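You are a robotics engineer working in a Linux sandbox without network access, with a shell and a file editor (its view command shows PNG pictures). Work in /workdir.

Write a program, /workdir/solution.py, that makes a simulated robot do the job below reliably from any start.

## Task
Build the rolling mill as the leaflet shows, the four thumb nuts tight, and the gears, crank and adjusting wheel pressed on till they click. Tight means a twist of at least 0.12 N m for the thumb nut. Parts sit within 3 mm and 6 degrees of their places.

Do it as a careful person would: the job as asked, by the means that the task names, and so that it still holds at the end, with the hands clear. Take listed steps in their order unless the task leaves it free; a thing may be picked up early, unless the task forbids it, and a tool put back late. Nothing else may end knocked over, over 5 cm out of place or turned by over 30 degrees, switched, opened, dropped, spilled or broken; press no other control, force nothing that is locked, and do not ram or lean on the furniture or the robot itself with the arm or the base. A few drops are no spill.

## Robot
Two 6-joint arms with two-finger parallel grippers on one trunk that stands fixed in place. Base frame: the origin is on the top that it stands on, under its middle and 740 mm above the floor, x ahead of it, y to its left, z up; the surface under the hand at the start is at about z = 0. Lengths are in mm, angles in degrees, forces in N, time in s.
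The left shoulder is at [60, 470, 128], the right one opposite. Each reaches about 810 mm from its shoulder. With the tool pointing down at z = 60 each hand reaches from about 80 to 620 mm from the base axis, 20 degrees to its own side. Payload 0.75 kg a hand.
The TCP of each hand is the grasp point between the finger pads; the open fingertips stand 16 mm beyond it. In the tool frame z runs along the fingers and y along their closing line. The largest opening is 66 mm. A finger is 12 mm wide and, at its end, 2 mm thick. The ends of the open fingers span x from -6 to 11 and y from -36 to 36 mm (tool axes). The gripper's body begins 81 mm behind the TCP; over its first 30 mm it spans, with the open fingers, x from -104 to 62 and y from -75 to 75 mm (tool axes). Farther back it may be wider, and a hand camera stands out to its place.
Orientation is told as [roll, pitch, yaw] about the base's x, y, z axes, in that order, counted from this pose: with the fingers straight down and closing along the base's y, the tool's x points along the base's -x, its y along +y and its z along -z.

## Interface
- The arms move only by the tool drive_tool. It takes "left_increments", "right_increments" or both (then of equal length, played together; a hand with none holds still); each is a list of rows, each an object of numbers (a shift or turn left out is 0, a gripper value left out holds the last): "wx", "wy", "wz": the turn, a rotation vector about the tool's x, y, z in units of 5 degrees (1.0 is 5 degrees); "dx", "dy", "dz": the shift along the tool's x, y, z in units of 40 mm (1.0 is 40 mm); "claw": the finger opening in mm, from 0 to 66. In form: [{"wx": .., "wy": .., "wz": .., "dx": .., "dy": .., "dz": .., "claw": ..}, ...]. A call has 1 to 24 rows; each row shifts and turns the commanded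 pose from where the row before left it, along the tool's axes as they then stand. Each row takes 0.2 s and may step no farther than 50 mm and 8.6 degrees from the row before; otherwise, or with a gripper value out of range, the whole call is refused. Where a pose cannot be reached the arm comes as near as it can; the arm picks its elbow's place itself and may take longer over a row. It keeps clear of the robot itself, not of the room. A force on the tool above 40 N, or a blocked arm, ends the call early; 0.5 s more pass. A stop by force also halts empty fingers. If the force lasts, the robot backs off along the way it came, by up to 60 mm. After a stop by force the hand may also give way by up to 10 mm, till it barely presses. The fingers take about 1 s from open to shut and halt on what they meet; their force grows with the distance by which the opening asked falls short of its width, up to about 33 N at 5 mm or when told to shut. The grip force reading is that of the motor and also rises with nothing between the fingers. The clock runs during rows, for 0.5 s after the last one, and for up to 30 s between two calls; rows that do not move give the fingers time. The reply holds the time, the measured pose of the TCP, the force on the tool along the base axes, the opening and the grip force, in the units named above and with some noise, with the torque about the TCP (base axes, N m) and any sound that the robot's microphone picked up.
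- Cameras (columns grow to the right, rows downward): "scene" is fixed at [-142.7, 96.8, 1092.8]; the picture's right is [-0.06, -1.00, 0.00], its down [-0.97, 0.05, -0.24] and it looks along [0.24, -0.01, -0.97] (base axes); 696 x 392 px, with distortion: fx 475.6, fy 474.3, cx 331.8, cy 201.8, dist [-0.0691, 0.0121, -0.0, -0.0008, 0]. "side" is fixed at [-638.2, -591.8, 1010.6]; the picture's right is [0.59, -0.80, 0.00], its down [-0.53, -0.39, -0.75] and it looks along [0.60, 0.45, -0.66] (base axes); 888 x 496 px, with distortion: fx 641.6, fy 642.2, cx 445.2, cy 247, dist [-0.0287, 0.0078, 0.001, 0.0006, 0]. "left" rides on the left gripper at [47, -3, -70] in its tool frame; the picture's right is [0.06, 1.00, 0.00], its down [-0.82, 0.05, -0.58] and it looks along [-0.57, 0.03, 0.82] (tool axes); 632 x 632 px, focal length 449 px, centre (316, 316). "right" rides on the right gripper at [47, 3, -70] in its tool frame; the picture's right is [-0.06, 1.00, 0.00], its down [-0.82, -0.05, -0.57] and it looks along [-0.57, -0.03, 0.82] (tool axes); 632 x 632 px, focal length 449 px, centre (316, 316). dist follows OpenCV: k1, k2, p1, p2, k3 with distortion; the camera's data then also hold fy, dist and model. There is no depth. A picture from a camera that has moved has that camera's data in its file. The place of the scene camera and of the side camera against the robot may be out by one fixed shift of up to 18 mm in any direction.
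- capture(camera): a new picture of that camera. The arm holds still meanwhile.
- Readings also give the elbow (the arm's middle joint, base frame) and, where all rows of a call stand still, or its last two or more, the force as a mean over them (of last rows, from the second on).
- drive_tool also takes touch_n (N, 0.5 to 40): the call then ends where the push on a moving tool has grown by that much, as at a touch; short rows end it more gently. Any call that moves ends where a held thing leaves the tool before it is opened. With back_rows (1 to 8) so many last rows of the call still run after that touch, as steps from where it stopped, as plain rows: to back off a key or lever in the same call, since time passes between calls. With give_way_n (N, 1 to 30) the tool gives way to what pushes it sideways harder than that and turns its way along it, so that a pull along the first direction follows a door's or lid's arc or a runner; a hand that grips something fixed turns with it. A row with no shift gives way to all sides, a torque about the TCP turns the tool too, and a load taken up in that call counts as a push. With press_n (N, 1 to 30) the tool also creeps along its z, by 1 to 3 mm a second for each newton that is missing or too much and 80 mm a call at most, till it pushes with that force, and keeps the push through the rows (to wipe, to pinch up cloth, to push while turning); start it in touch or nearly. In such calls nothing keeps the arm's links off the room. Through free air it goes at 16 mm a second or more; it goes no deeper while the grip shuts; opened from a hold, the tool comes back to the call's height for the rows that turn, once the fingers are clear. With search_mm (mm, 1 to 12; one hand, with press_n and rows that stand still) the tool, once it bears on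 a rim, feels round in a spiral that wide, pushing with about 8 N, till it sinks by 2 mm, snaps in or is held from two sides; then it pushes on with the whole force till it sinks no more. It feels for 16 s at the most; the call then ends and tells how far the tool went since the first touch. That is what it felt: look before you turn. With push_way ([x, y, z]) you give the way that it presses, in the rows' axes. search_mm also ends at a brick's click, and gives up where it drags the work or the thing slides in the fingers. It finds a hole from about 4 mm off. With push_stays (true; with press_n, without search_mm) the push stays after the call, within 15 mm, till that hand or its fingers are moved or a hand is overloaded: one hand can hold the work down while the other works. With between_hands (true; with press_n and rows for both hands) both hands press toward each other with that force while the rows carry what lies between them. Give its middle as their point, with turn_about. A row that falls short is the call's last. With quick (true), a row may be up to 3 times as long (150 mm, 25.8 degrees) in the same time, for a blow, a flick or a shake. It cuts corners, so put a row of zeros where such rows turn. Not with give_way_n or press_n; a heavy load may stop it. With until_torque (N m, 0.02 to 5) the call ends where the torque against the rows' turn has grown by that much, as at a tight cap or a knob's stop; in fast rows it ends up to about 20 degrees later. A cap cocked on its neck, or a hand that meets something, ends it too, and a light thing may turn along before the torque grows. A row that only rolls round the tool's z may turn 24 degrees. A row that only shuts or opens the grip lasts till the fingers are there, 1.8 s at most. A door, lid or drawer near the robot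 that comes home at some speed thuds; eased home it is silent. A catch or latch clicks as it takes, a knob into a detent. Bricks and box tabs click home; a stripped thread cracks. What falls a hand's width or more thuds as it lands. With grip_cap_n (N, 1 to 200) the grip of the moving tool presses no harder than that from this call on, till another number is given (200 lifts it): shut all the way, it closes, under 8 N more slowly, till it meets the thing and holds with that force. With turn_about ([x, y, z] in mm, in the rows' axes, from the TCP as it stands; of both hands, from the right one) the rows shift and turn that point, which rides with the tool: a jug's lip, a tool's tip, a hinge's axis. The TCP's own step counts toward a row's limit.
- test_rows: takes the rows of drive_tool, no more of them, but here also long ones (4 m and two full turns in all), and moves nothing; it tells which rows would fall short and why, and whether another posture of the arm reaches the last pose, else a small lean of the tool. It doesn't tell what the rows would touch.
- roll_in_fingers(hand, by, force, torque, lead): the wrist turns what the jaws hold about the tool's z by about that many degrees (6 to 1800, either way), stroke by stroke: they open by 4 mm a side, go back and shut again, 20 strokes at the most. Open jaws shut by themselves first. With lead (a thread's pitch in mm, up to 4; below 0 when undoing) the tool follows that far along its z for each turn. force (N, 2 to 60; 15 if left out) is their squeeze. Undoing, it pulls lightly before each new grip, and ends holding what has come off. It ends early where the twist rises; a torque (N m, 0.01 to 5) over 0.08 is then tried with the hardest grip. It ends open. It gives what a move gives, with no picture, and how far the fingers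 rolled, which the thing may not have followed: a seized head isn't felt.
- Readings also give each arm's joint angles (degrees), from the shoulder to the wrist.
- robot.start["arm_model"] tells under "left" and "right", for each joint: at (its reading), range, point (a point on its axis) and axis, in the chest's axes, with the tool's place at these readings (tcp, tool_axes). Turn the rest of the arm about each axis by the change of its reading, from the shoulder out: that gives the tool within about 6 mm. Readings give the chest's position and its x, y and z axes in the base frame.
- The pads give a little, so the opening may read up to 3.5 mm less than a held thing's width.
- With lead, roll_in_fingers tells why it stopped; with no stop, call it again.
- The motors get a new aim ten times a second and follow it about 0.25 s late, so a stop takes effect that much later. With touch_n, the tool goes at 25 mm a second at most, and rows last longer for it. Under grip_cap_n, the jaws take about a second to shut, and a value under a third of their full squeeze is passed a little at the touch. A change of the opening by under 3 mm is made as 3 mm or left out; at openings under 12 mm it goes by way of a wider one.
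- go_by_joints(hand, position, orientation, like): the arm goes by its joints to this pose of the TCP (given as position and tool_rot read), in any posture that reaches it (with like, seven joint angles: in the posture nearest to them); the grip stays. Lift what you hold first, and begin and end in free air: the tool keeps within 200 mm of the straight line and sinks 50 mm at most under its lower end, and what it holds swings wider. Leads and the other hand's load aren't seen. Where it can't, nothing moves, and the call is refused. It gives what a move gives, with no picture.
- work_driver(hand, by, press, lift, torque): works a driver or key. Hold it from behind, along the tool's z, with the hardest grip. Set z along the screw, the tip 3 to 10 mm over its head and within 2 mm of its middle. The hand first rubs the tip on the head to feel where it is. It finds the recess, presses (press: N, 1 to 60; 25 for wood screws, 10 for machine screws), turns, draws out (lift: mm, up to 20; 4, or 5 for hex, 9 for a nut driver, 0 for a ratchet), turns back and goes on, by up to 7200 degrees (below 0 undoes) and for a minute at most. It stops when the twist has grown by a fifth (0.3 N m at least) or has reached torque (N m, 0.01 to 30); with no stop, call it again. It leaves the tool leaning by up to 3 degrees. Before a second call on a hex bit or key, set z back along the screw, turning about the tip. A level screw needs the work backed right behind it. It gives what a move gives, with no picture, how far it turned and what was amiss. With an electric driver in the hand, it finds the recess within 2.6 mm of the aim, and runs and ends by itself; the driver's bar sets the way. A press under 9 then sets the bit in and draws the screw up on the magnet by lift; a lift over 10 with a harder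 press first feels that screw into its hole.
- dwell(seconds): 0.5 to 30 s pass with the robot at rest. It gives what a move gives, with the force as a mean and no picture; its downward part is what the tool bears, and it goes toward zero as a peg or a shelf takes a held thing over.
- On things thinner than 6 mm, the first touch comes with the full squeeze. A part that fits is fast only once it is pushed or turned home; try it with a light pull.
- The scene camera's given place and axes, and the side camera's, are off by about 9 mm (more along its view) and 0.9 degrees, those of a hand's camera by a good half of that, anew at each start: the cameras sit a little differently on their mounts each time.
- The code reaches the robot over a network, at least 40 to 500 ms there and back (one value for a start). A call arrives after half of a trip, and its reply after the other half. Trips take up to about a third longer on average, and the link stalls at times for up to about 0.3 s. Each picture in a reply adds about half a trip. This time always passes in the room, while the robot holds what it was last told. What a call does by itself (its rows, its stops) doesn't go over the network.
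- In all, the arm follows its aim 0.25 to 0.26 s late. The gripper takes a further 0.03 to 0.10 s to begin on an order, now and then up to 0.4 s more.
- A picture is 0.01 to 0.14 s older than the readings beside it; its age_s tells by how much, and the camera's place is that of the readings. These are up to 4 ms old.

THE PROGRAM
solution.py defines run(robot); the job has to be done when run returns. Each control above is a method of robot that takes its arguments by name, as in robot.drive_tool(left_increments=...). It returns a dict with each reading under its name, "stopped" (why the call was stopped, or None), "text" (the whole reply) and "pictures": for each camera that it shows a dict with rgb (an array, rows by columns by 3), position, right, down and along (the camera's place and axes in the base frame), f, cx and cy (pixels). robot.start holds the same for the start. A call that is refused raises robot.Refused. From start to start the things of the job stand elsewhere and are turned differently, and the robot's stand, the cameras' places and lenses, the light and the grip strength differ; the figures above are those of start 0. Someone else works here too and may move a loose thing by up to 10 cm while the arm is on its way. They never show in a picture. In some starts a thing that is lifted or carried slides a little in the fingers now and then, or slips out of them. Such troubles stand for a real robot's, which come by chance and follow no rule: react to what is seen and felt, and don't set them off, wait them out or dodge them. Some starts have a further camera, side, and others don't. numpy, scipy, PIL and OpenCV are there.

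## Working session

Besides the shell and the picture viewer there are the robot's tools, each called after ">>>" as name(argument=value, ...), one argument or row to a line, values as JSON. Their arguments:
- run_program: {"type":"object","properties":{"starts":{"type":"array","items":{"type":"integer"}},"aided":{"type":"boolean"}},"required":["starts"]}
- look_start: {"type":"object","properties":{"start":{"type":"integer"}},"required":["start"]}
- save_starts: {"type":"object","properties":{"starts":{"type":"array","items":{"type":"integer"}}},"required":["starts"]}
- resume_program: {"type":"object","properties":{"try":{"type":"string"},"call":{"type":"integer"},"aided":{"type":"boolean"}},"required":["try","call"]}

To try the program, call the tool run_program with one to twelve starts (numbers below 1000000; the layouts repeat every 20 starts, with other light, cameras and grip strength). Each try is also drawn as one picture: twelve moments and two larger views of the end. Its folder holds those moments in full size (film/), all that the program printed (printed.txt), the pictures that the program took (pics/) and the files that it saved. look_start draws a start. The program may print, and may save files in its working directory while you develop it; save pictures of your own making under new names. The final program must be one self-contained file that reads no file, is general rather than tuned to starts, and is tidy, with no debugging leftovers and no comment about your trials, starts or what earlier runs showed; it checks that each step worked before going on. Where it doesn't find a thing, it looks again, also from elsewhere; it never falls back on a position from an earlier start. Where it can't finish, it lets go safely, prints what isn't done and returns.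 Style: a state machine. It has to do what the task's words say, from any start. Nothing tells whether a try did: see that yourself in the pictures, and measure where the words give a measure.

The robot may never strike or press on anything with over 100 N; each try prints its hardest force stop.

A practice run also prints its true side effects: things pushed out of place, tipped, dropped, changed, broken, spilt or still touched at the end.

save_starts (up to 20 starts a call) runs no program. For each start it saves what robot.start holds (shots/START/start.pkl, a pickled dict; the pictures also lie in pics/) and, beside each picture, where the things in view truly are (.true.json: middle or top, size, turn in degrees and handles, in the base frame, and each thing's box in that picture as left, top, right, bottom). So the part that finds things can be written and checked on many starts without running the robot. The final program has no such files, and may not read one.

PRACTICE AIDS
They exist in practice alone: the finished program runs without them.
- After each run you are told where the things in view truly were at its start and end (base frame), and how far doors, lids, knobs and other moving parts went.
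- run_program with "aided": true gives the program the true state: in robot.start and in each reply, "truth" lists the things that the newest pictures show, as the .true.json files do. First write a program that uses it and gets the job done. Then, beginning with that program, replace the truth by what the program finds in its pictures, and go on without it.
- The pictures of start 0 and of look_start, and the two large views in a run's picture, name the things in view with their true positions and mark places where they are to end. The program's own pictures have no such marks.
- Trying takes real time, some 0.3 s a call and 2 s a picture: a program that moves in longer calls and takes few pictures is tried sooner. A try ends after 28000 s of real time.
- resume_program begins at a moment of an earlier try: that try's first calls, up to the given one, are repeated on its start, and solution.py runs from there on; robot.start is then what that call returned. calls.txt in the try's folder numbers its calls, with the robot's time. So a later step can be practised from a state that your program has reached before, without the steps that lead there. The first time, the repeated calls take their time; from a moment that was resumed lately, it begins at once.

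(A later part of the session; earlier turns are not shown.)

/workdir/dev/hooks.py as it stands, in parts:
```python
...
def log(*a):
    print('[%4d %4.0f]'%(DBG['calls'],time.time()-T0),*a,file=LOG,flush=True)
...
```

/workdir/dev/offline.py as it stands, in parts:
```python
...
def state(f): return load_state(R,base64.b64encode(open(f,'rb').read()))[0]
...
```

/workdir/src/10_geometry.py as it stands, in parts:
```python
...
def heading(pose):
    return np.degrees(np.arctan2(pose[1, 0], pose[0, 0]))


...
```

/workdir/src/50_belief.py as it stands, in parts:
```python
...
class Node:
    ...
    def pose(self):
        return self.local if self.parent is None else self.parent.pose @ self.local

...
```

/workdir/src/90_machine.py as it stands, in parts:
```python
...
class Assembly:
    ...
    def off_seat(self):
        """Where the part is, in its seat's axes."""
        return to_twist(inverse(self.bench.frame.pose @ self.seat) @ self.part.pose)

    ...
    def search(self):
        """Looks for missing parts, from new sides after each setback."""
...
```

View /tmp/g/z.png

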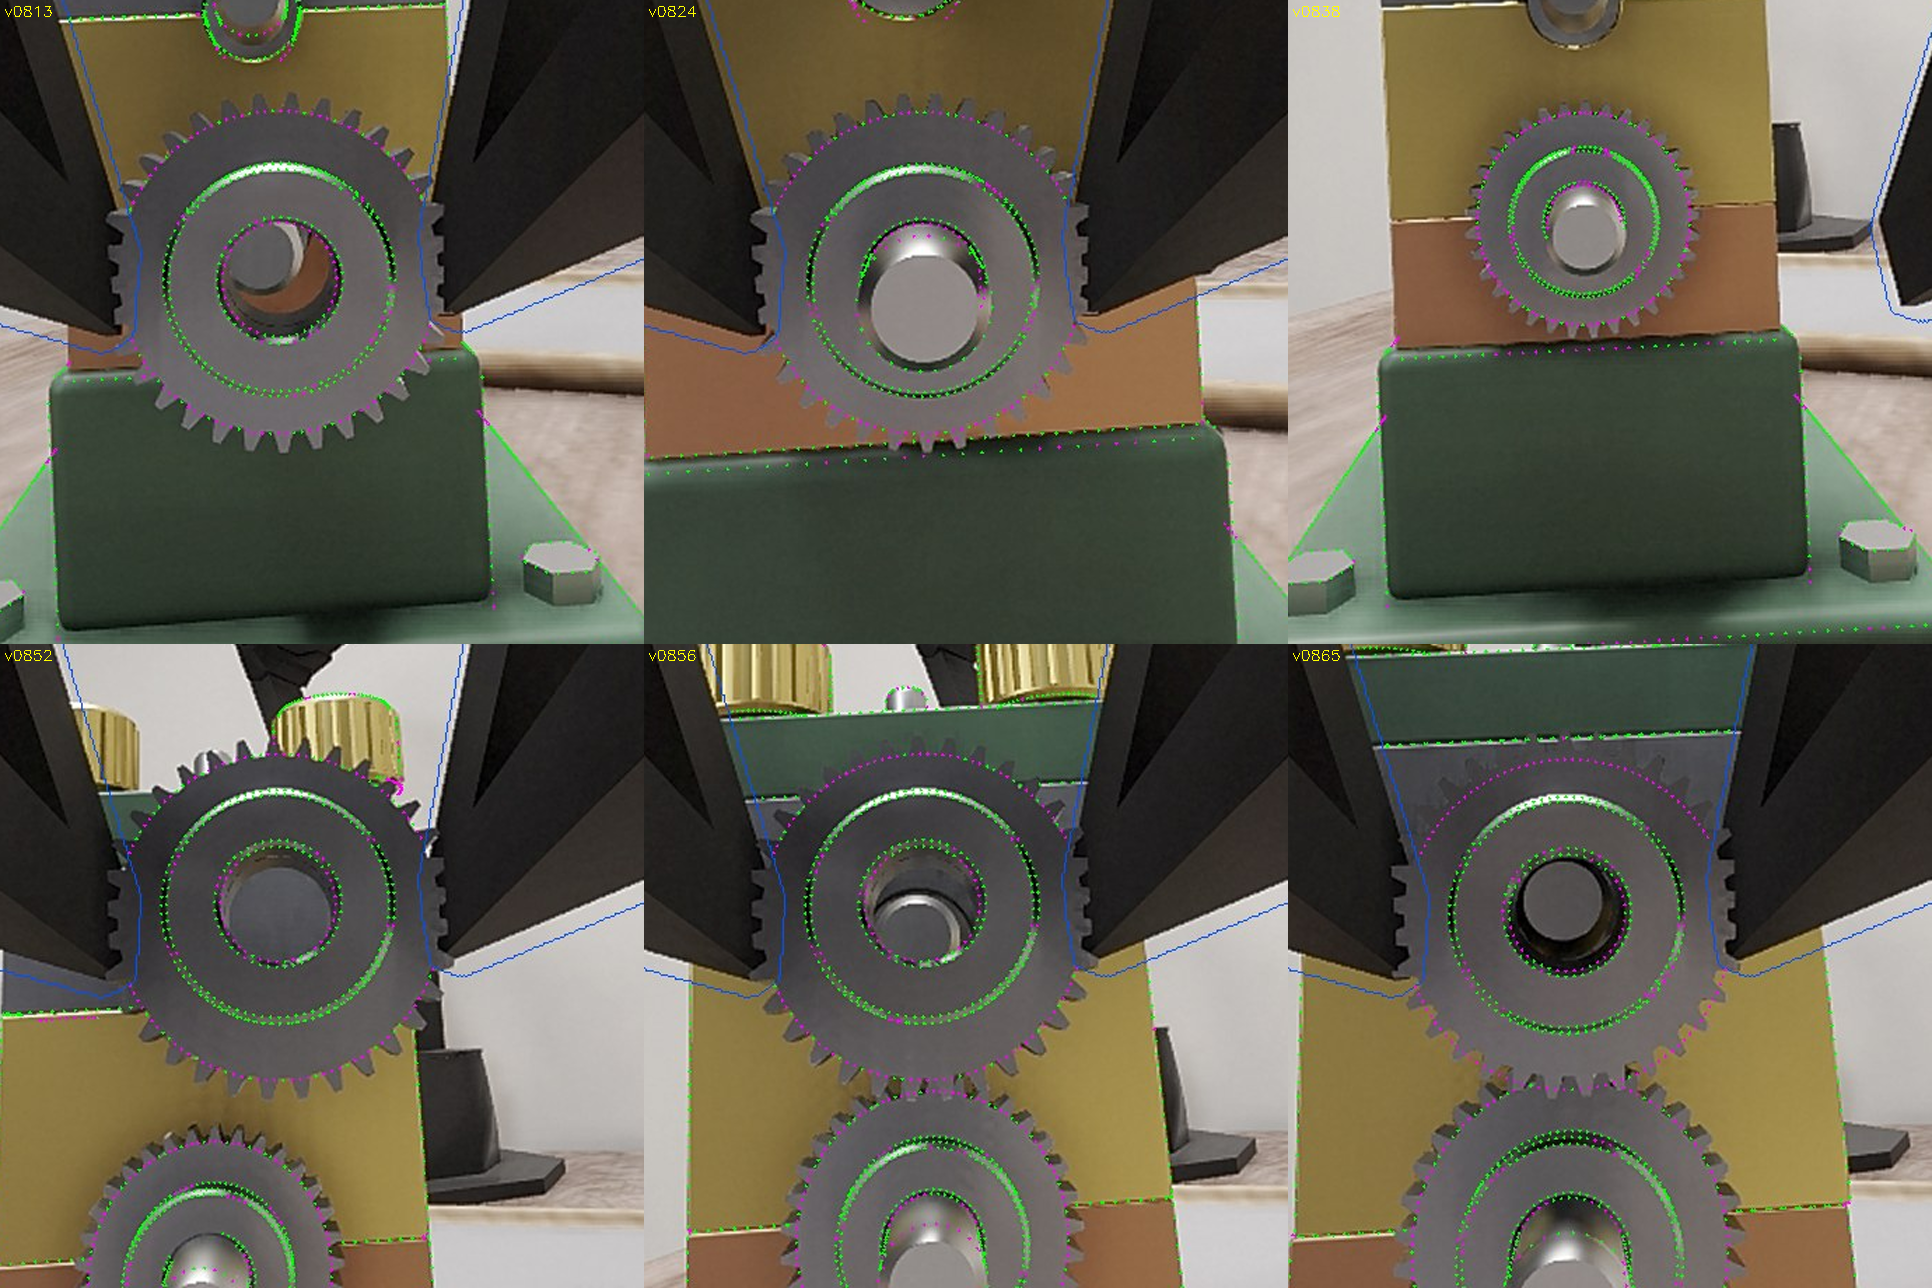

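```bash
cd /workdir; for s in 46 53 55 56; do echo "### $s"; grep -v "sight" runs/028_start$s/log.txt | grep -B9 "SETBACK insert [^t]" | grep -v "creep\|== align\|travel" | cut -c1-175; done
```

```text
### 46
[ 295  969] == insert grooved roller inhand [-2.77 -0.02 -1.53  0.05 -0.58 -0.18] off seat [-0.29  0.41 17.87  0.08  0.03 -0.09]
[ 296  970]      feed lag [ 0.2 -0.3  0.  -0.2 -0.1 -0.2] dq [ 0.  -0.1  0.2 -0.1 -0.3 -0.1] F [0.3, 0.1, -2.2]
[ 297  972]      feed lag [ 0.1 -0.3  0.8 -0.2 -0.1 -0.2] dq [ 0.  -0.1  0.3 -0.1 -0.4 -0.1] F [0.2, 1.5, 3.2]
[ 298  977]      feed lag [-1.2  0.   2.8 -0.   0.3 -0.1] dq [ 0.   0.1  0.4 -0.3 -0.3 -0.1] F [-0.3, 2.6, 2.7]
[ 299  981]      feed lag [-1.7  0.1  8.   0.2  0.6 -0. ] dq [-0.   0.5  0.8 -0.3 -0.7  0. ] F [-0.9, 2.1, 12.2]
[ 300  984] SETBACK insert grooved roller Setback('the grooved roller is held up on its way in')
### 53
[ 180  667] == insert spacer bearing inhand [-1.4  -0.15  0.43 -0.01 -0.07 -0.12] off seat [-0.15  0.29 75.84  0.12 -0.03  0.07]
[ 181  668]      feed lag [-0.3 -1.9  1.5 -0.4  0.  -0.1] dq [-0.   0.   0.3 -0.4 -0.2  0.1] F [3.3, -9.1, 0.2]
[ 182  669]      feed lag [-0.3 -1.8  4.  -0.4 -0.2 -0.1] dq [-0.   0.2  0.4 -0.4 -0.4  0.1] F [3.0, -9.3, 1.5]
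[ 183  671]      feed lag [-0.3 -1.8  9.  -0.4 -0.5 -0.2] dq [-0.1  0.4  1.  -0.3 -0.9  0.1] F [3.4, -6.7, 4.5]
[ 184  674]      feed lag [ 0.1 -2.2 20.9 -0.7 -2.  -0.3] dq [-0.1  1.8  0.9 -0.4 -0.6  0.2] F [1.0, -2.6, 10.8]
[ 185  676]      feed lag [ 0.1 -2.4 32.8 -1.  -3.5 -0.4] dq [-0.1  3.4  0.3 -0.4 -0.2  0.3] F [-0.3, -0.8, 17.5]
[ 186  679] SETBACK insert spacer bearing Setback('the spacer bearing is held up on its way in')
--
[ 207  719] == insert spacer bearing inhand [-1.27 -0.18  0.28 -0.21 -0.81 -0.13] off seat [ 0.02 -0.84 76.42 -0.08 -0.09 -0.21]
[ 208  721]      feed lag [ 0.2 -1.1  1.8 -0.2 -0.1  0.1] dq [-0.   0.   0.3 -0.2 -0.2 -0.1] F [0.9, -5.1, -0.4]
[ 209  722]      feed lag [ 0.  -1.1  3.7 -0.2 -0.1  0.1] dq [-0.  -0.   0.7 -0.2 -0.6 -0.1] F [2.0, -6.7, 1.1]
[ 210  725]      feed lag [ 0.  -1.2  8.7 -0.3 -0.7  0.1] dq [-0.   0.6  0.7 -0.2 -0.5 -0.1] F [3.6, -7.6, 5.3]
[ 211  727]      feed lag [ 0.4 -1.3 20.5 -0.5 -2.1  0.1] dq [-0.1  1.9  0.6 -0.1 -0.4 -0.2] F [0.8, -4.0, 10.8]
[ 212  730]      feed lag [ 0.5 -1.5 32.5 -0.7 -3.3  0.2] dq [-0.1  3.1  0.8 -0.2 -0.6 -0.3] F [-0.4, 1.2, 19.1]
[ 213  733] SETBACK insert spacer bearing Setback('the spacer bearing is held up on its way in')
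### 55
[ 175  671] == insert spacer bearing inhand [ 0.24  0.02  0.14 -0.12 -0.05 -0.07] off seat [-0.61 -0.58 75.92  0.03 -0.09 -0.18]
[ 176  672]      feed lag [-0.9 -0.1  2.2 -0.1 -0.  -0.1] dq [ 0.   0.2  0.1 -0.1 -0.3  0.1] F [-1.0, 8.1, -5.0]
[ 177  673]      feed lag [-1.1  0.2  5.2 -0.1  0.   0. ] dq [ 0.1  0.2  0.7 -0.1 -0.9  0.1] F [0.3, 2.3, -2.2]
[ 178  674]      feed lag [ 1.1  1.   8.8  0.1 -0.6  0.2] dq [ 0.1  0.1  1.4 -0.  -1.  -0.1] F [0.3, -6.6, 7.1]
[ 179  677]      feed lag [ 1.2  0.9 20.9  0.1 -2.   0.3] dq [ 0.2  1.6  1.3 -0.2 -0.9 -0.1] F [0.4, -3.5, 12.2]
[ 180  681] SETBACK insert spacer bearing Setback('the spacer bearing is held up on its way in')
### 56
[  75  485]      feed lag [-0.2  1.6  0.   0.2  0.2 -0.3] dq [-0.1  0.1 -0.1 -0.2  0.2  0.2] F [3.6, -12.3, -0.2]
[  76  487]      feed lag [-0.2  2.3  3.1  0.3  0.4 -0.3] dq [-0.1  0.3  0.  -0.3  0.1  0.1] F [1.6, -5.7, 0.4]
[  77  490]      feed lag [-0.5  1.6  2.7  0.1  0.3 -0.3] dq [-0.1  0.2  0.2 -0.1 -0.1  0.2] F [0.1, -2.3, 1.1]
[  78  492]      feed lag [-0.3  2.   2.   0.1  0.1 -0.3] dq [-0.2  0.   0.4 -0.1 -0.3  0.1] F [0.7, -0.2, -0.9]
[  79  494]      feed lag [-0.3  2.2  2.2  0.1 -0.  -0.4] dq [-0.2 -0.1  0.5 -0.1 -0.5  0.2] F [1.2, -1.0, 1.3]
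[  80  495]      feed lag [-0.3  2.3  3.4  0.1 -0.  -0.3] dq [-0.2  0.   0.7 -0.1 -0.7  0.1] F [0.2, -2.2, 5.8]
[  81  497]      feed lag [-0.2  2.4  5.8  0.1 -0.  -0.3] dq [-0.2  0.1  0.9 -0.1 -1.   0.1] F [1.5, -0.4, 8.7]
[  82  499]      feed lag [-0.7  2.5  8.3  0.2  0.3 -0.3] dq [-0.2  0.4  0.9 -0.2 -1.   0.1] F [0.4, 0.5, 11.4]
[  83  500]      feed lag [-1.   2.7 10.9  0.3  0.4 -0.3] dq [-0.2  0.6  1.1 -0.2 -1.3  0.1] F [-0.3, 1.8, 12.7]
[  84  502] SETBACK insert bottom bearing Setback('the bottom bearing is held up on its way in')
```

```bash
cd /workdir; cat > dev/feeds.py <<'EOF'
import re,sys,glob,collections
import numpy as np
np.set_printoptions(precision=1,suppress=True,linewidth=200)
res=collections.defaultdict(list)
for f in sorted(glob.glob('/workdir/runs/%s_*/log.txt'%sys.argv[1])):
    cur=None
    for l in open(f):
        m=re.search(r'== insert (.*) inhand \[(.*)\] off seat \[(.*)\]',l)
        if m: cur=dict(kind=m[1],off=np.array(m[3].split(),float),inhand=np.array(m[2].split(),float),lags=[],f=f.split('/')[-2]); res[m[1]].append(cur); continue
        m=re.search(r'feed lag \[(.*?)\]',l)
        if m and cur is not None: cur['lags'].append(np.array(m[1].split(),float))
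        elif '==' in l or 'SETBACK' in l:
            if cur is not None: cur['end']='X' if 'SETBACK' in l else 'ok'
            cur=None
for k,v in res.items():
    print(k,len(v),'start off rms',np.sqrt(np.mean([c['off']**2 for c in v],0))[[0,1,3,4,5]],'inhand rms',np.sqrt(np.mean([c['inhand']**2 for c in v],0)),'max',np.abs([c['inhand'] for c in v]).max(0))
    print('    lag at steps 2-4:',' '.join('%.0f%s'%(max(l[2] for l in c['lags'][:4]),'' if c.get('end')=='ok' else 'X') for c in v))
EOF
python3 dev/feeds.py 028
```

```text
bottom bearing 25 start off rms [0.5 0.4 0.1 0.2 0.1] inhand rms [1.1 0.1 0.7 0.3 0.2 0.2] max [2.6 0.1 1.6 0.7 0.6 0.3]
    lag at steps 2-4: 3 4 3 2 7 1 10 3 6 2 4 0 2 -0 18 2 3 3 3X 4 3 0 1 3 2
plain roller 12 start off rms [0.5 0.5 0.1 0.2 0.2] inhand rms [1.7 0.6 1.4 0.3 1.2 0.1] max [2.8 2.2 4.  1.  1.9 0.2]
    lag at steps 2-4: 3 2 9 2 2 4 2 1 1 1 1 1
spacer bearing 27 start off rms [0.4 0.5 0.1 0.1 0.2] inhand rms [1.  0.1 1.3 0.2 0.4 0.2] max [2.2 0.2 3.3 0.5 1.4 0.4]
    lag at steps 2-4: 2 2 4 1 2 1 1 3 4 1 3 3 6 0 21X 20X 8 0 21X 4 1 8 2 2 3 4 2
grooved roller 13 start off rms [0.4 0.5 0.1 0.2 0.1] inhand rms [2.2 0.7 1.4 1.2 3.3 0.4] max [ 5.6  2.3  3.   4.  11.3  0.7]
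    lag at steps 2-4: 2 5 1 8X 2 2 2 0 0 1 1 1 -0
pressure block 24 start off rms [0.5 0.5 0.1 0.2 0.1] inhand rms [1.3 0.1 0.8 0.3 0.3 0.1] max [3.8 0.2 1.7 0.8 0.6 0.3]
    lag at steps 2-4: 3 4 3 2 4 2 -2 -1 6 1 3 1 5 3 3 2 2 -2 0 4 2 1 2 2
yoke 12 start off rms [0.4 0.5 0.2 0.2 0.1] inhand rms [1.2 0.1 0.7 0.2 0.4 0.2] max [2.5 0.2 2.  0.4 0.8 0.3]
    lag at steps 2-4: 1 2 3 6 4 2 3 -1 2 -0 0 2
thumb nut 47 start off rms [0.5 0.5 0.3 0.4 0.2] inhand rms [1.4 0.3 1.6 0.4 1.9 0. ] max [3.6 1.7 4.8 1.  6.1 0.2]
    lag at steps 2-4: 2 8 1 6 2 6 8 7 5 1 6 2 7X 7X 7X 7X 7X 7X -0 8 2 7 2 8 2 8 4 7 2 5 2 8 8 6 1 9 2 8 6 9 2 8 2 9 6 2 6
gear 2 start off rms [0.4 0.7 0.2 0.1 0.1] inhand rms [0.7 0.  0.3 0.3 0.2 0.1] max [0.9 0.  0.3 0.4 0.3 0.1]
    lag at steps 2-4: 5 8
```

```bash
cd /workdir; cat > dev/slides.py <<'EOF'
import re,sys,glob
import numpy as np
for f in sorted(glob.glob('/workdir/runs/%s_*/log.txt'%sys.argv[1])):
    out=[]; last=None
    for l in open(f):
        m=re.search(r'== (\w+) (.*) inhand \[(.*?)\]',l)
        if m:
            v=np.array(m[3].split(),float)
            if m[1]=='carry': last=v; big=np.linalg.norm(v[:3])>3.5 or np.linalg.norm(v[3:])>5; out+=['%s@grasp %s'%(m[2][:7],v.round(0))]*int(big)
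            elif m[1]=='insert' and last is not None:
                d=v-last
                if np.linalg.norm(d[:3])>1.8 or np.linalg.norm(d[3:])>3.5: out.append('%s %s'%(m[2][:7],d.round(1)))
    print(f.split('/')[-2][4:],'; '.join(out))
EOF
python3 dev/slides.py 028; awk '/^\[ 43[5-9]/,/^\[ 46[0-9].*carry/' runs/028_start42/log.txt | grep -v "sight.*\(bearing\|roller\|block\|yoke\)" | cut -c1-170 | head -40;  awk '/^\[ 63[7-9]/,/^\[ 65[0-9].*grasp/' runs/028_start56/log.txt | grep -v "sight.*\(bearing\|roller\|block\|yoke\)" | cut -c1-170 | head -40
```

```text
start42 thumb n [-0.   0.   2.   0.   0.6  0. ]
start44 
start45 plain r [ 1.  -0.1 -1.7  0.1  0.6  0.2]; spacer  [-0.1 -0.1  3.7 -0.5  0.2  0.1]; grooved@grasp [-1. -2. -3.  1.  1.  0.]; thumb n@grasp [-2. -2. -2.  0. -1. -0.]
start46 spacer  [ 0.1  0.   3.3 -0.   0.1 -0.1]; spacer  [-0.1  0.   2.5 -0.   0.4 -0.1]; grooved@grasp [-6.  0.  1.  4.  9. -1.]; thumb n@grasp [ 0. -0. -3.  0. -5. -0.]
start47 spacer  [ 0.  -0.1  2.9 -0.2  0.9 -0.2]
start50 pressur@grasp [-4. -0. -2. -1. -0. -0.]
start51 spacer  [0.1 0.  3.4 0.  0.8 0.1]
start53 
start55 thumb n [-2.   0.2  0.7 -0.   3.5  0. ]
start56 thumb n@grasp [-1. -0.  4. -0. -0. -0.]
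start58 yoke [ 0.  -0.1  2.3  0.   0.1  0.1]; thumb n [-1.9  0.   0.2 -0.4 -0.   0. ]
start59 
[ 435 1480]    creep r 1 off [ 0.4 -0.5  0.5 -0.3 -0.1  0.4]
[ 436 1482]    sight r thumb nut True 0.78  733 [-0.11 -0.38 -0.5  -0.01  0.08 -0.02] alt 0.78
[ 440 1487]    creep r 4 off [-0.2  0.2 -0.1 -0.2  0.  -0. ]
[ 440 1487] == grasp thumb nut 
[ 441 1489]    grip 0 -> 19.8 29.7
[ 442 1492]   <drive_tool> stopped in row 3 (right hand): the held thing left the tool; the commanded pose is now the measured one
[ 442 1492] SETBACK grasp thumb nut Setback('the right arm was stopped: stopped in row 3 (right hand): the held thing left the tool; the commanded pose is now the measure
[ 442 1492] == recover thumb nut inhand [0. 0. 0. 0. 0. 0.]
[ 443 1493]    grip 32 -> 32.0 0.1
[ 444 1494] == search thumb nut inhand [0. 0. 0. 0. 0. 0.]
[ 446 1497]    travel r [  28.41 -262.51  197.36] off [ 0.09  0.09 -1.46  0.3   0.57  0.05] q [ 99. -13. 113.  -2. 104.   1.]
[ 447 1498]    sight r thumb nut True 0.73  294 [ 0.84  0.46  0.08 -0.04 -0.02 -0.01] 
[ 447 1498]    sight r thumb nut True 0.77  286 [-1.13  3.22  0.34  0.14  0.09 -0.18] 
[ 447 1498]    sight r thumb nut True 0.69  331 [ 0.12  1.64  0.18  0.09 -0.08  0.08] 
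[ 447 1498]    sight r crank True 0.73  178 [ 1.22  2.92  0.26  0.16 -0.06 -0.41] 
[ 447 1499]    sight r gear True 0.75  240 [ 0.4   1.08  0.68  0.12 -0.   -0.06] 
[ 447 1499]    sight r adjusting wheel True 0.76  886 [ 0.24  0.68 -0.12  0.05  0.1  -0.26] 
[ 447 1500]    admit thumb nut 0.80  296 [  31.77 -270.      5.93] 179.7
[ 447 1500] == choose thumb nut inhand [0. 0. 0. 0. 0. 0.]
[ 447 1500] == reach thumb nut 
[ 448 1503]    travel r [  20.95 -162.86   95.73] off [-0.55  0.22  0.57 -0.18 -0.18 -0.03] q [ 97.  -3. 120.  -1.  64.  18.]
[ 449 1505]    sight r thumb nut True 0.73  555 [-0.94  0.17 -0.74 -0.08  0.02  0.01] alt 0.73
[ 451 1507]    creep r 1 off [ 0.2 -0.5  0.6  0.1  0.3  0.1]
[ 452 1509]    sight r thumb nut True 0.77  737 [-0.1   0.28 -0.01 -0.04  0.07 -0.  ] alt 0.78
[ 456 1514]    creep r 4 off [-0.1  1.  -1.  -0.3 -0.  -0.1]
[ 456 1514] == grasp thumb nut 
[ 457 1515]    grip 0 -> 19.2 30.1
[ 459 1520]    sight r thumb nut True 0.60  641 [ 0.19 -0.03 -1.09 -0.42  0.4   0.  ] alt 0.60
[ 459 1521] == carry thumb nut inhand [ 0.36 -0.03  1.03 -0.3  -0.5  -0.  ]
[ 460 1527]    travel r [171.33  -4.02 205.8 ] off [ 0.11 -0.87 -0.86 -0.19 -0.03 -0.31] q [76. 25. 59. -1. 97. 86.]
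[ 460 1527] == align thumb nut inhand [ 0.36 -0.03  1.03 -0.3  -0.5  -0.  ]
[ 461 1529]    sight r thumb nut True 0.51  638 [ 0.26 -0.05 -1.78 -0.03 -0.47 -0.  ] alt 0.52
[ 461 1529]    sight r frame True 0.75 1177 [-0.96 -0.12 -0.11 -0.06  0.24  0.02] alt 0.75
[ 465 1537]    creep r 4 off [ 0.3 -0.1  1.   0.2 -0.1 -0.2]
[ 466 1539]    sight r thumb nut True 0.73  635 [-0.2   0.   -0.8   0.17 -0.13 -0.  ] alt 0.73
[ 466 1539]    sight r frame True 0.76 1031 [-0.58  0.04  0.24  0.    0.07  0.01] alt 0.76
[ 470 1549]    creep r 4 off [ 0.3  0.4 -0.4  0.2  0.1 -0.1]
[ 470 1549] == insert thumb nut inhand [ 0.32  0.02  3.   -0.3   0.06 -0.  ] off seat [ 0.33  0.42  0.83  0.24  0.08 -0.1 ]
[ 471 1557]      feed lag [ 0.5 -0.   2.3  0.1 -0.1 -0.1] dq [-0.  -0.   0.5 -0.1 -0.5 -0.1] F [0.4, 2.6, 11.0]
[ 472 1561]    sight r thumb nut True 0.78  640 [-0.17  0.03 -0.24  0.07  0.32  0.  ] alt 0.78
[ 638 2286]    creep r 1 off [ 0.1  0.3 -0.1 -0.2 -0.  -0.2]
[ 639 2288]    sight r thumb nut False 0.02  752 [ 0.06 -0.67  0.02 -0.   -0.    0.  ] alt 0.11
[ 639 2288] SETBACK reach thumb nut Setback('the thumb nut is not where it was')
[ 639 2288] == recover thumb nut 
[ 640 2290]    grip 45.0 -> 45.1 0.0
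[ 641 2291] == search thumb nut 
[ 643 2294]    travel r [  30.99 -299.39  197.36] off [ 2.18 -0.49 -0.82  0.16  0.39  0.15] q [100. -21. 119.  -0. 104.   2.]
[ 644 2296]    sight r crank True 0.78  514 [-0.38  1.93  0.19  0.13  0.14  0.03] 
[ 644 2296]    sight r adjusting wheel True 0.81  512 [ 0.44  0.16  0.3   0.04  0.07 -0.02] 
[ 644 2296]    sight r thumb nut True 0.79  278 [-0.26 -0.16  0.43 -0.05  0.04 -0.01] 
[ 644 2297]    admit thumb nut 0.74  266 [  81.53 -290.      7.18] 179.4
[ 644 2297] == choose thumb nut 
[ 644 2297] == reach thumb nut 
[ 645 2300]    travel r [  81.92 -289.25   96.72] off [-1.44  1.65 -0.99 -0.24 -0.58 -0.28] q [ 84. -30. 144.  -1.  65.  27.]
[ 646 2302]    sight r thumb nut True 0.78  569 [ 0.61 -0.67 -0.05 -0.44 -0.31 -0.02] alt 0.78
[ 648 2305]    creep r 1 off [-0.7 -0.1 -0.  -0.2  0.6 -0.2]
[ 649 2307]    sight r thumb nut True 0.75  751 [ 0.05 -0.46 -0.55  0.26 -0.19 -0.26] alt 0.76
[ 653 2312]    creep r 4 off [ 0.5  0.3 -0.3 -0.1  0.2 -0.1]
[ 653 2312] == grasp thumb nut 
```

```bash
cd /workdir; cat > /tmp/g/t5.py <<'EOF'
exec(open('/workdir/dev/offline.py').read())
import sys
for f in ['/workdir/runs/028_start56/s0794_choose.bin','/workdir/runs/028_start56/s0860_insert.bin','/workdir/runs/028_start56/s0874_press.bin','/workdir/runs/027_start28/s0647_insert.bin']:
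    m=state(f); print(f, m.bench.frame.pose[:3,3], heading(m.bench.frame.pose))
    for t in m.bench.things:
        if t.built_in: print('  %-16s'%t.kind.name,t.local[:3,3],np.degrees(t.local[:3,0 if 'roller' in t.kind.name else 2]).round(1),np.sqrt(np.diag(m.bench.belief.doubt)[t.slot]))
    print(m.off_seat(), m.seat[:3,:3].round(2).tolist())
EOF
python3 /tmp/g/t5.py
```

```text
/workdir/runs/028_start56/s0794_choose.bin [180.32  -0.76  -0.77] -64.36636983120586
  thumb nut        [ 40.15  21.57 137.6 ] [-1.1  0.1 57.3] [0.17 0.18 0.28 0.17 0.17 0.7 ]
  thumb nut        [-40.09  22.6  136.98] [ 0.7 -1.9 57.3] [0.15 0.12 0.22 0.16 0.17 0.7 ]
  thumb nut        [-39.98 -22.01 137.36] [ 1.2 -0.1 57.3] [0.09 0.08 0.15 0.12 0.12 0.7 ]
  grooved roller   [ -0.45   0.41 102.51] [57.3 -0.1 -0. ] [0.05 0.06 0.09 0.7  0.07 0.03]
  plain roller     [-0.5   0.19 69.36] [57.3 -0.  -0.2] [0.05 0.06 0.1  0.7  0.07 0.03]
  yoke             [ -0.36   0.26 124.07] [-0.1  0.1 57.3] [0.06 0.06 0.08 0.04 0.03 0.02]
  spacer bearing   [-40.6    0.32  69.9 ] [ 0.5 -0.  57.3] [0.07 0.07 0.14 0.05 0.06 0.05]
  spacer bearing   [39.97  0.24 69.67] [ 0.3 -0.  57.3] [0.07 0.07 0.13 0.06 0.07 0.04]
  pressure block   [-40.28   0.13 103.04] [-0.3  0.5 57.3] [0.08 0.07 0.16 0.09 0.08 0.05]
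  bottom bearing   [40.17  0.23 49.78] [-0.2  0.3 57.3] [0.07 0.07 0.15 0.09 0.12 0.05]
  bottom bearing   [-39.85   0.39  49.79] [ 0.5 -0.1 57.3] [0.08 0.07 0.16 0.09 0.12 0.07]
  pressure block   [ 40.21   0.28 102.77] [-0.2 -0.1 57.3] [0.08 0.08 0.19 0.09 0.14 0.07]
  thumb nut        [ 39.92 -22.25 136.93] [ 0.1  1.3 57.3] [0.11 0.12 0.2  0.16 0.15 0.7 ]
[-0.2  -0.41  0.6  -0.86 -0.67  0.  ] [[0.71, -0.71, 0.0], [0.71, 0.71, 0.0], [0.0, 0.0, 1.0]]
/workdir/runs/028_start56/s0860_insert.bin [180.51  -0.09  -0.81] -64.34087246602446
  gear             [49.15  0.14 69.28] [57.3 -0.   0.3] [0.15 0.14 0.25 0.31 0.31 0.7 ]
  thumb nut        [ 40.36  21.61 136.36] [-0.8  0.1 57.3] [0.12 0.15 0.13 0.16 0.15 0.7 ]
  thumb nut        [-40.07  22.6  136.96] [ 0.7 -1.9 57.3] [0.15 0.12 0.22 0.16 0.17 0.7 ]
  thumb nut        [-39.98 -22.03 137.36] [ 1.2 -0.1 57.3] [0.09 0.08 0.15 0.12 0.12 0.7 ]
  grooved roller   [ -0.43   0.41 102.53] [57.3 -0.  -0. ] [0.05 0.05 0.08 0.7  0.06 0.03]
  plain roller     [-0.52  0.21 69.52] [57.3 -0.  -0.1] [0.05 0.05 0.09 0.7  0.06 0.03]
  yoke             [ -0.36   0.16 124.08] [-0.   0.1 57.3] [0.05 0.05 0.07 0.04 0.03 0.02]
  spacer bearing   [-40.59   0.32  69.93] [ 0.5 -0.1 57.3] [0.07 0.07 0.14 0.05 0.06 0.05]
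  spacer bearing   [39.99  0.27 69.91] [ 0.3 -0.  57.3] [0.06 0.06 0.09 0.05 0.07 0.04]
  pressure block   [-40.28   0.12 103.02] [-0.3  0.5 57.3] [0.08 0.07 0.16 0.09 0.08 0.05]
  bottom bearing   [40.19  0.26 49.88] [-0.2  0.2 57.3] [0.07 0.06 0.1  0.07 0.11 0.05]
  bottom bearing   [-39.83   0.4   49.82] [ 0.5 -0.1 57.3] [0.08 0.07 0.16 0.09 0.12 0.07]
  pressure block   [ 40.22   0.31 102.86] [-0.2 -0.2 57.3] [0.07 0.07 0.11 0.07 0.13 0.06]
  thumb nut        [ 39.9  -22.19 136.51] [ 0.4  1.3 57.3] [0.09 0.1  0.12 0.15 0.14 0.7 ]
[-0.36 -0.82 13.96 -0.28  0.1  -0.01] [[-0.0, 0.0, 1.0], [-1.0, -0.0, 0.0], [0.0, -1.0, 0.0]]
/workdir/runs/028_start56/s0874_press.bin [180.5  -0.1  -0.8] -64.34264741773875
  gear             [49.2   0.11 69.27] [57.3 -0.1  0.2] [0.13 0.12 0.2  0.25 0.25 0.7 ]
  thumb nut        [ 40.44  21.59 136.28] [-0.7  0.1 57.3] [0.12 0.14 0.13 0.15 0.15 0.7 ]
  thumb nut        [-40.07  22.6  136.95] [ 0.7 -1.9 57.3] [0.15 0.12 0.22 0.16 0.17 0.7 ]
  thumb nut        [-39.98 -22.03 137.36] [ 1.2 -0.1 57.3] [0.09 0.08 0.15 0.12 0.12 0.7 ]
  grooved roller   [ -0.44   0.41 102.53] [57.3 -0.  -0. ] [0.05 0.05 0.08 0.7  0.06 0.03]
  plain roller     [-0.53  0.21 69.56] [57.3 -0.  -0.1] [0.05 0.05 0.09 0.7  0.06 0.03]
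  yoke             [ -0.37   0.15 124.07] [-0.   0.1 57.3] [0.05 0.05 0.07 0.04 0.03 0.02]
  spacer bearing   [-40.59   0.32  69.94] [ 0.5 -0.1 57.3] [0.07 0.07 0.14 0.05 0.06 0.05]
  spacer bearing   [40.    0.28 69.9 ] [ 0.3 -0.  57.3] [0.06 0.06 0.08 0.05 0.06 0.04]
  pressure block   [-40.28   0.12 103.02] [-0.3  0.5 57.3] [0.08 0.07 0.16 0.09 0.08 0.05]
  bottom bearing   [40.19  0.26 49.88] [-0.2  0.2 57.3] [0.07 0.06 0.09 0.07 0.11 0.05]
  bottom bearing   [-39.83   0.4   49.83] [ 0.5 -0.1 57.3] [0.08 0.07 0.16 0.09 0.12 0.07]
  pressure block   [ 40.22   0.31 102.85] [-0.2 -0.2 57.3] [0.07 0.07 0.1  0.07 0.13 0.06]
  thumb nut        [ 39.89 -22.16 136.46] [ 0.4  1.3 57.3] [0.08 0.1  0.11 0.15 0.14 0.7 ]
[ 1.03 -0.68 -1.36 -0.13 -0.01  0.46] [[-0.0, 0.0, 1.0], [-1.0, -0.0, 0.0], [0.0, -1.0, 0.0]]
/workdir/runs/027_start28/s0647_insert.bin [170.36   8.07   0.06] -94.62492678000561
  thumb nut        [-40.18 -21.8  136.76] [ 1.4 -0.4 57.3] [0.15 0.18 0.31 0.17 0.17 0.7 ]
  gear             [51.79 -0.45 69.27] [57.3  1.5  1.6] [0.07 0.08 0.12 0.13 0.14 0.7 ]
  grooved roller   [ -0.71   0.08 102.76] [57.3  0.1  0.2] [0.06 0.06 0.08 0.7  0.07 0.03]
  plain roller     [-0.48 -0.19 69.66] [57.3  0.   0. ] [0.06 0.05 0.09 0.7  0.07 0.03]
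  yoke             [  0.05  -0.04 123.84] [ 0.1  0.2 57.3] [0.07 0.06 0.07 0.05 0.04 0.03]
  spacer bearing   [40.42  0.17 69.64] [-0.6 -0.3 57.3] [0.06 0.05 0.06 0.03 0.07 0.04]
  pressure block   [ 40.87  -0.21 102.76] [-0.5  0.  57.3] [0.08 0.06 0.07 0.05 0.14 0.08]
  spacer bearing   [-40.26   0.08  69.93] [ 0.1 -0.1 57.3] [0.07 0.07 0.11 0.05 0.07 0.05]
  pressure block   [-40.25   0.02 103.06] [-0.   0.1 57.3] [0.1  0.09 0.22 0.15 0.19 0.09]
  bottom bearing   [40.85 -0.1  49.61] [-0.8 -0.1 57.3] [0.06 0.05 0.07 0.04 0.1  0.05]
  bottom bearing   [-40.14  -0.34  49.83] [ 0.3  0.4 57.3] [0.08 0.07 0.16 0.08 0.12 0.06]
[ 0.02 -0.23 14.29 -0.19 -0.08  0.02] [[-0.0, 0.0, 1.0], [-0.5, -0.87, 0.0], [0.87, -0.5, 0.0]]
```

```bash
cd /workdir; grep -c "frame False" runs/028*/log.txt | tr '\n' ' '; echo; cat runs/028_start{42,44,45,47,50,51,53,56,58,59}/log.txt | grep "sight . .* False" | awk '{$1="";$2="";print}' | sed 's/^.*sight//' | cut -c1-70 | sort | awk '{k=$2" "$3; n[k]++; s[k]=s[k]" "$(NF>0?0:0)} END{for(k in n) print k,n[k]}'; grep -n "== press\|== insert \(crank\|adj\)\|bear [0-9]" runs/027_start28/log.txt | cut -c1-170 | tail -22
```

```text
runs/028_start42/log.txt:0 runs/028_start44/log.txt:0 runs/028_start45/log.txt:2 runs/028_start46/log.txt:41 runs/028_start47/log.txt:0 runs/028_start50/log.txt:0 runs/028_start51/log.txt:0 runs/028_start53/log.txt:0 runs/028_start55/log.txt:36 runs/028_start56/log.txt:0 runs/028_start58/log.txt:0 runs/028_start59/log.txt:0 
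pressure block 1
spacer bearing 1
bottom bearing 10
frame False 2
thumb nut 1
grooved roller 1
106:[ 574  465]    bear 9 F [ -2.5 -14.4   1.8] [-1.38 -8.26  0.17 -1.92  0.49 -0.01]
108:[ 575  477]    bear 12 F [ -3.9 -18.1   1.4] [-0.84 -8.22 -1.12 -1.99  0.42 -0.03]
110:[ 576  489]    bear 0 F [-1.5 -2.9  1.6] [ -2.24 -10.78  -0.3   -2.68   0.73   0.04]
250:[ 653  712]    bear 0 F [-1.5 -5.5  0.4] [-3.26 -0.92  3.58 -0.22  0.56  0.53]
256:[ 659  732] == press gear inhand [ 2.45 -0.11  8.82 -1.54 -8.89  0.09] off seat [-1.15 -0.06  0.76 -0.82  0.01 -0.7 ]
257:[ 660  741]    bear 3 F [ 1.1 -8.   1.1] [-1.04 -1.59 -0.58 -1.41  0.02 -0.86]
258:[ 661  752]    bear 6 F [ -1.6 -14.2   0.7] [-1.33 -1.03 -1.78 -1.17 -0.01 -0.31]
260:[ 662  763]    bear 9 F [ -2.3 -22.6   1.4] [-0.7  -0.73 -2.43 -0.91 -0.2   0.08]
262:[ 663  775]    bear 0 F [ 0.4 -5.1  0.4] [-3.03 -2.26 -1.32 -1.79  0.31 -0.38]
313:[ 700  847] == insert crank inhand [-2.48  0.2   0.61  0.42  2.16 -0.98] off seat [ 0.84  0.52 17.06  0.12 -0.34 -0.33]
328:[ 706  868] == press crank inhand [-2.67  0.15  0.8   0.21  2.61 -1.06] off seat [ 0.65  0.19  1.92  0.01 -0.37  0.36]
329:[ 707  886]    bear 3 F [ -0.6 -11.6   2. ] [ 0.61  0.88  1.29  0.12 -0.37  0.3 ]
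330:[ 708  898]    bear 6 F [ -2.5 -16.9   3.6] [ 0.51  0.97  1.18  0.13 -0.36  0.18]
332:[ 709  910]    bear 9 F [ -1.8 -16.3   2.1] [ 0.08  1.13 -0.05  0.66 -0.17 -0.14]
334:[ 710  925]    bear 0 F [-1.4 -7.9  2.7] [ 0.12  0.94 -0.19  0.68  0.04 -0.26]
370:[ 746  995] == insert adjusting wheel inhand [-1.24  0.09 -0.08  0.45  0.42  0.99] off seat [-0.89  0.26 13.86  0.24  0.2  -0.15]
384:[ 756 1049] == press adjusting wheel inhand [-1.27  0.09 -0.08  0.49  0.51  1.07] off seat [ 0.5   0.04  1.53  0.92 -1.35 -0.11]
385:[ 757 1066]    bear 3 F [0.5 4.8 4.6] [ 1.59  0.37  1.84  1.11 -1.55 -0.09]
386:[ 758 1076]    bear 6 F [-0.2  2.4  8.4] [ 1.54  0.29  1.7   1.27 -1.66 -0.12]
387:[ 759 1087]    bear 9 F [ 1.6  5.9 13.2] [ 1.21  0.18  1.21  1.55 -1.62 -0.23]
389:[ 760 1099]    bear 12 F [ 1.5  5.5 16.1] [ 1.11  0.11  0.28  1.85 -1.71 -0.27]
391:[ 761 1109]    bear 0 F [ 1.1  7.8 -0.9] [ 1.02  0.04  0.21  1.95 -1.91 -0.31]
```

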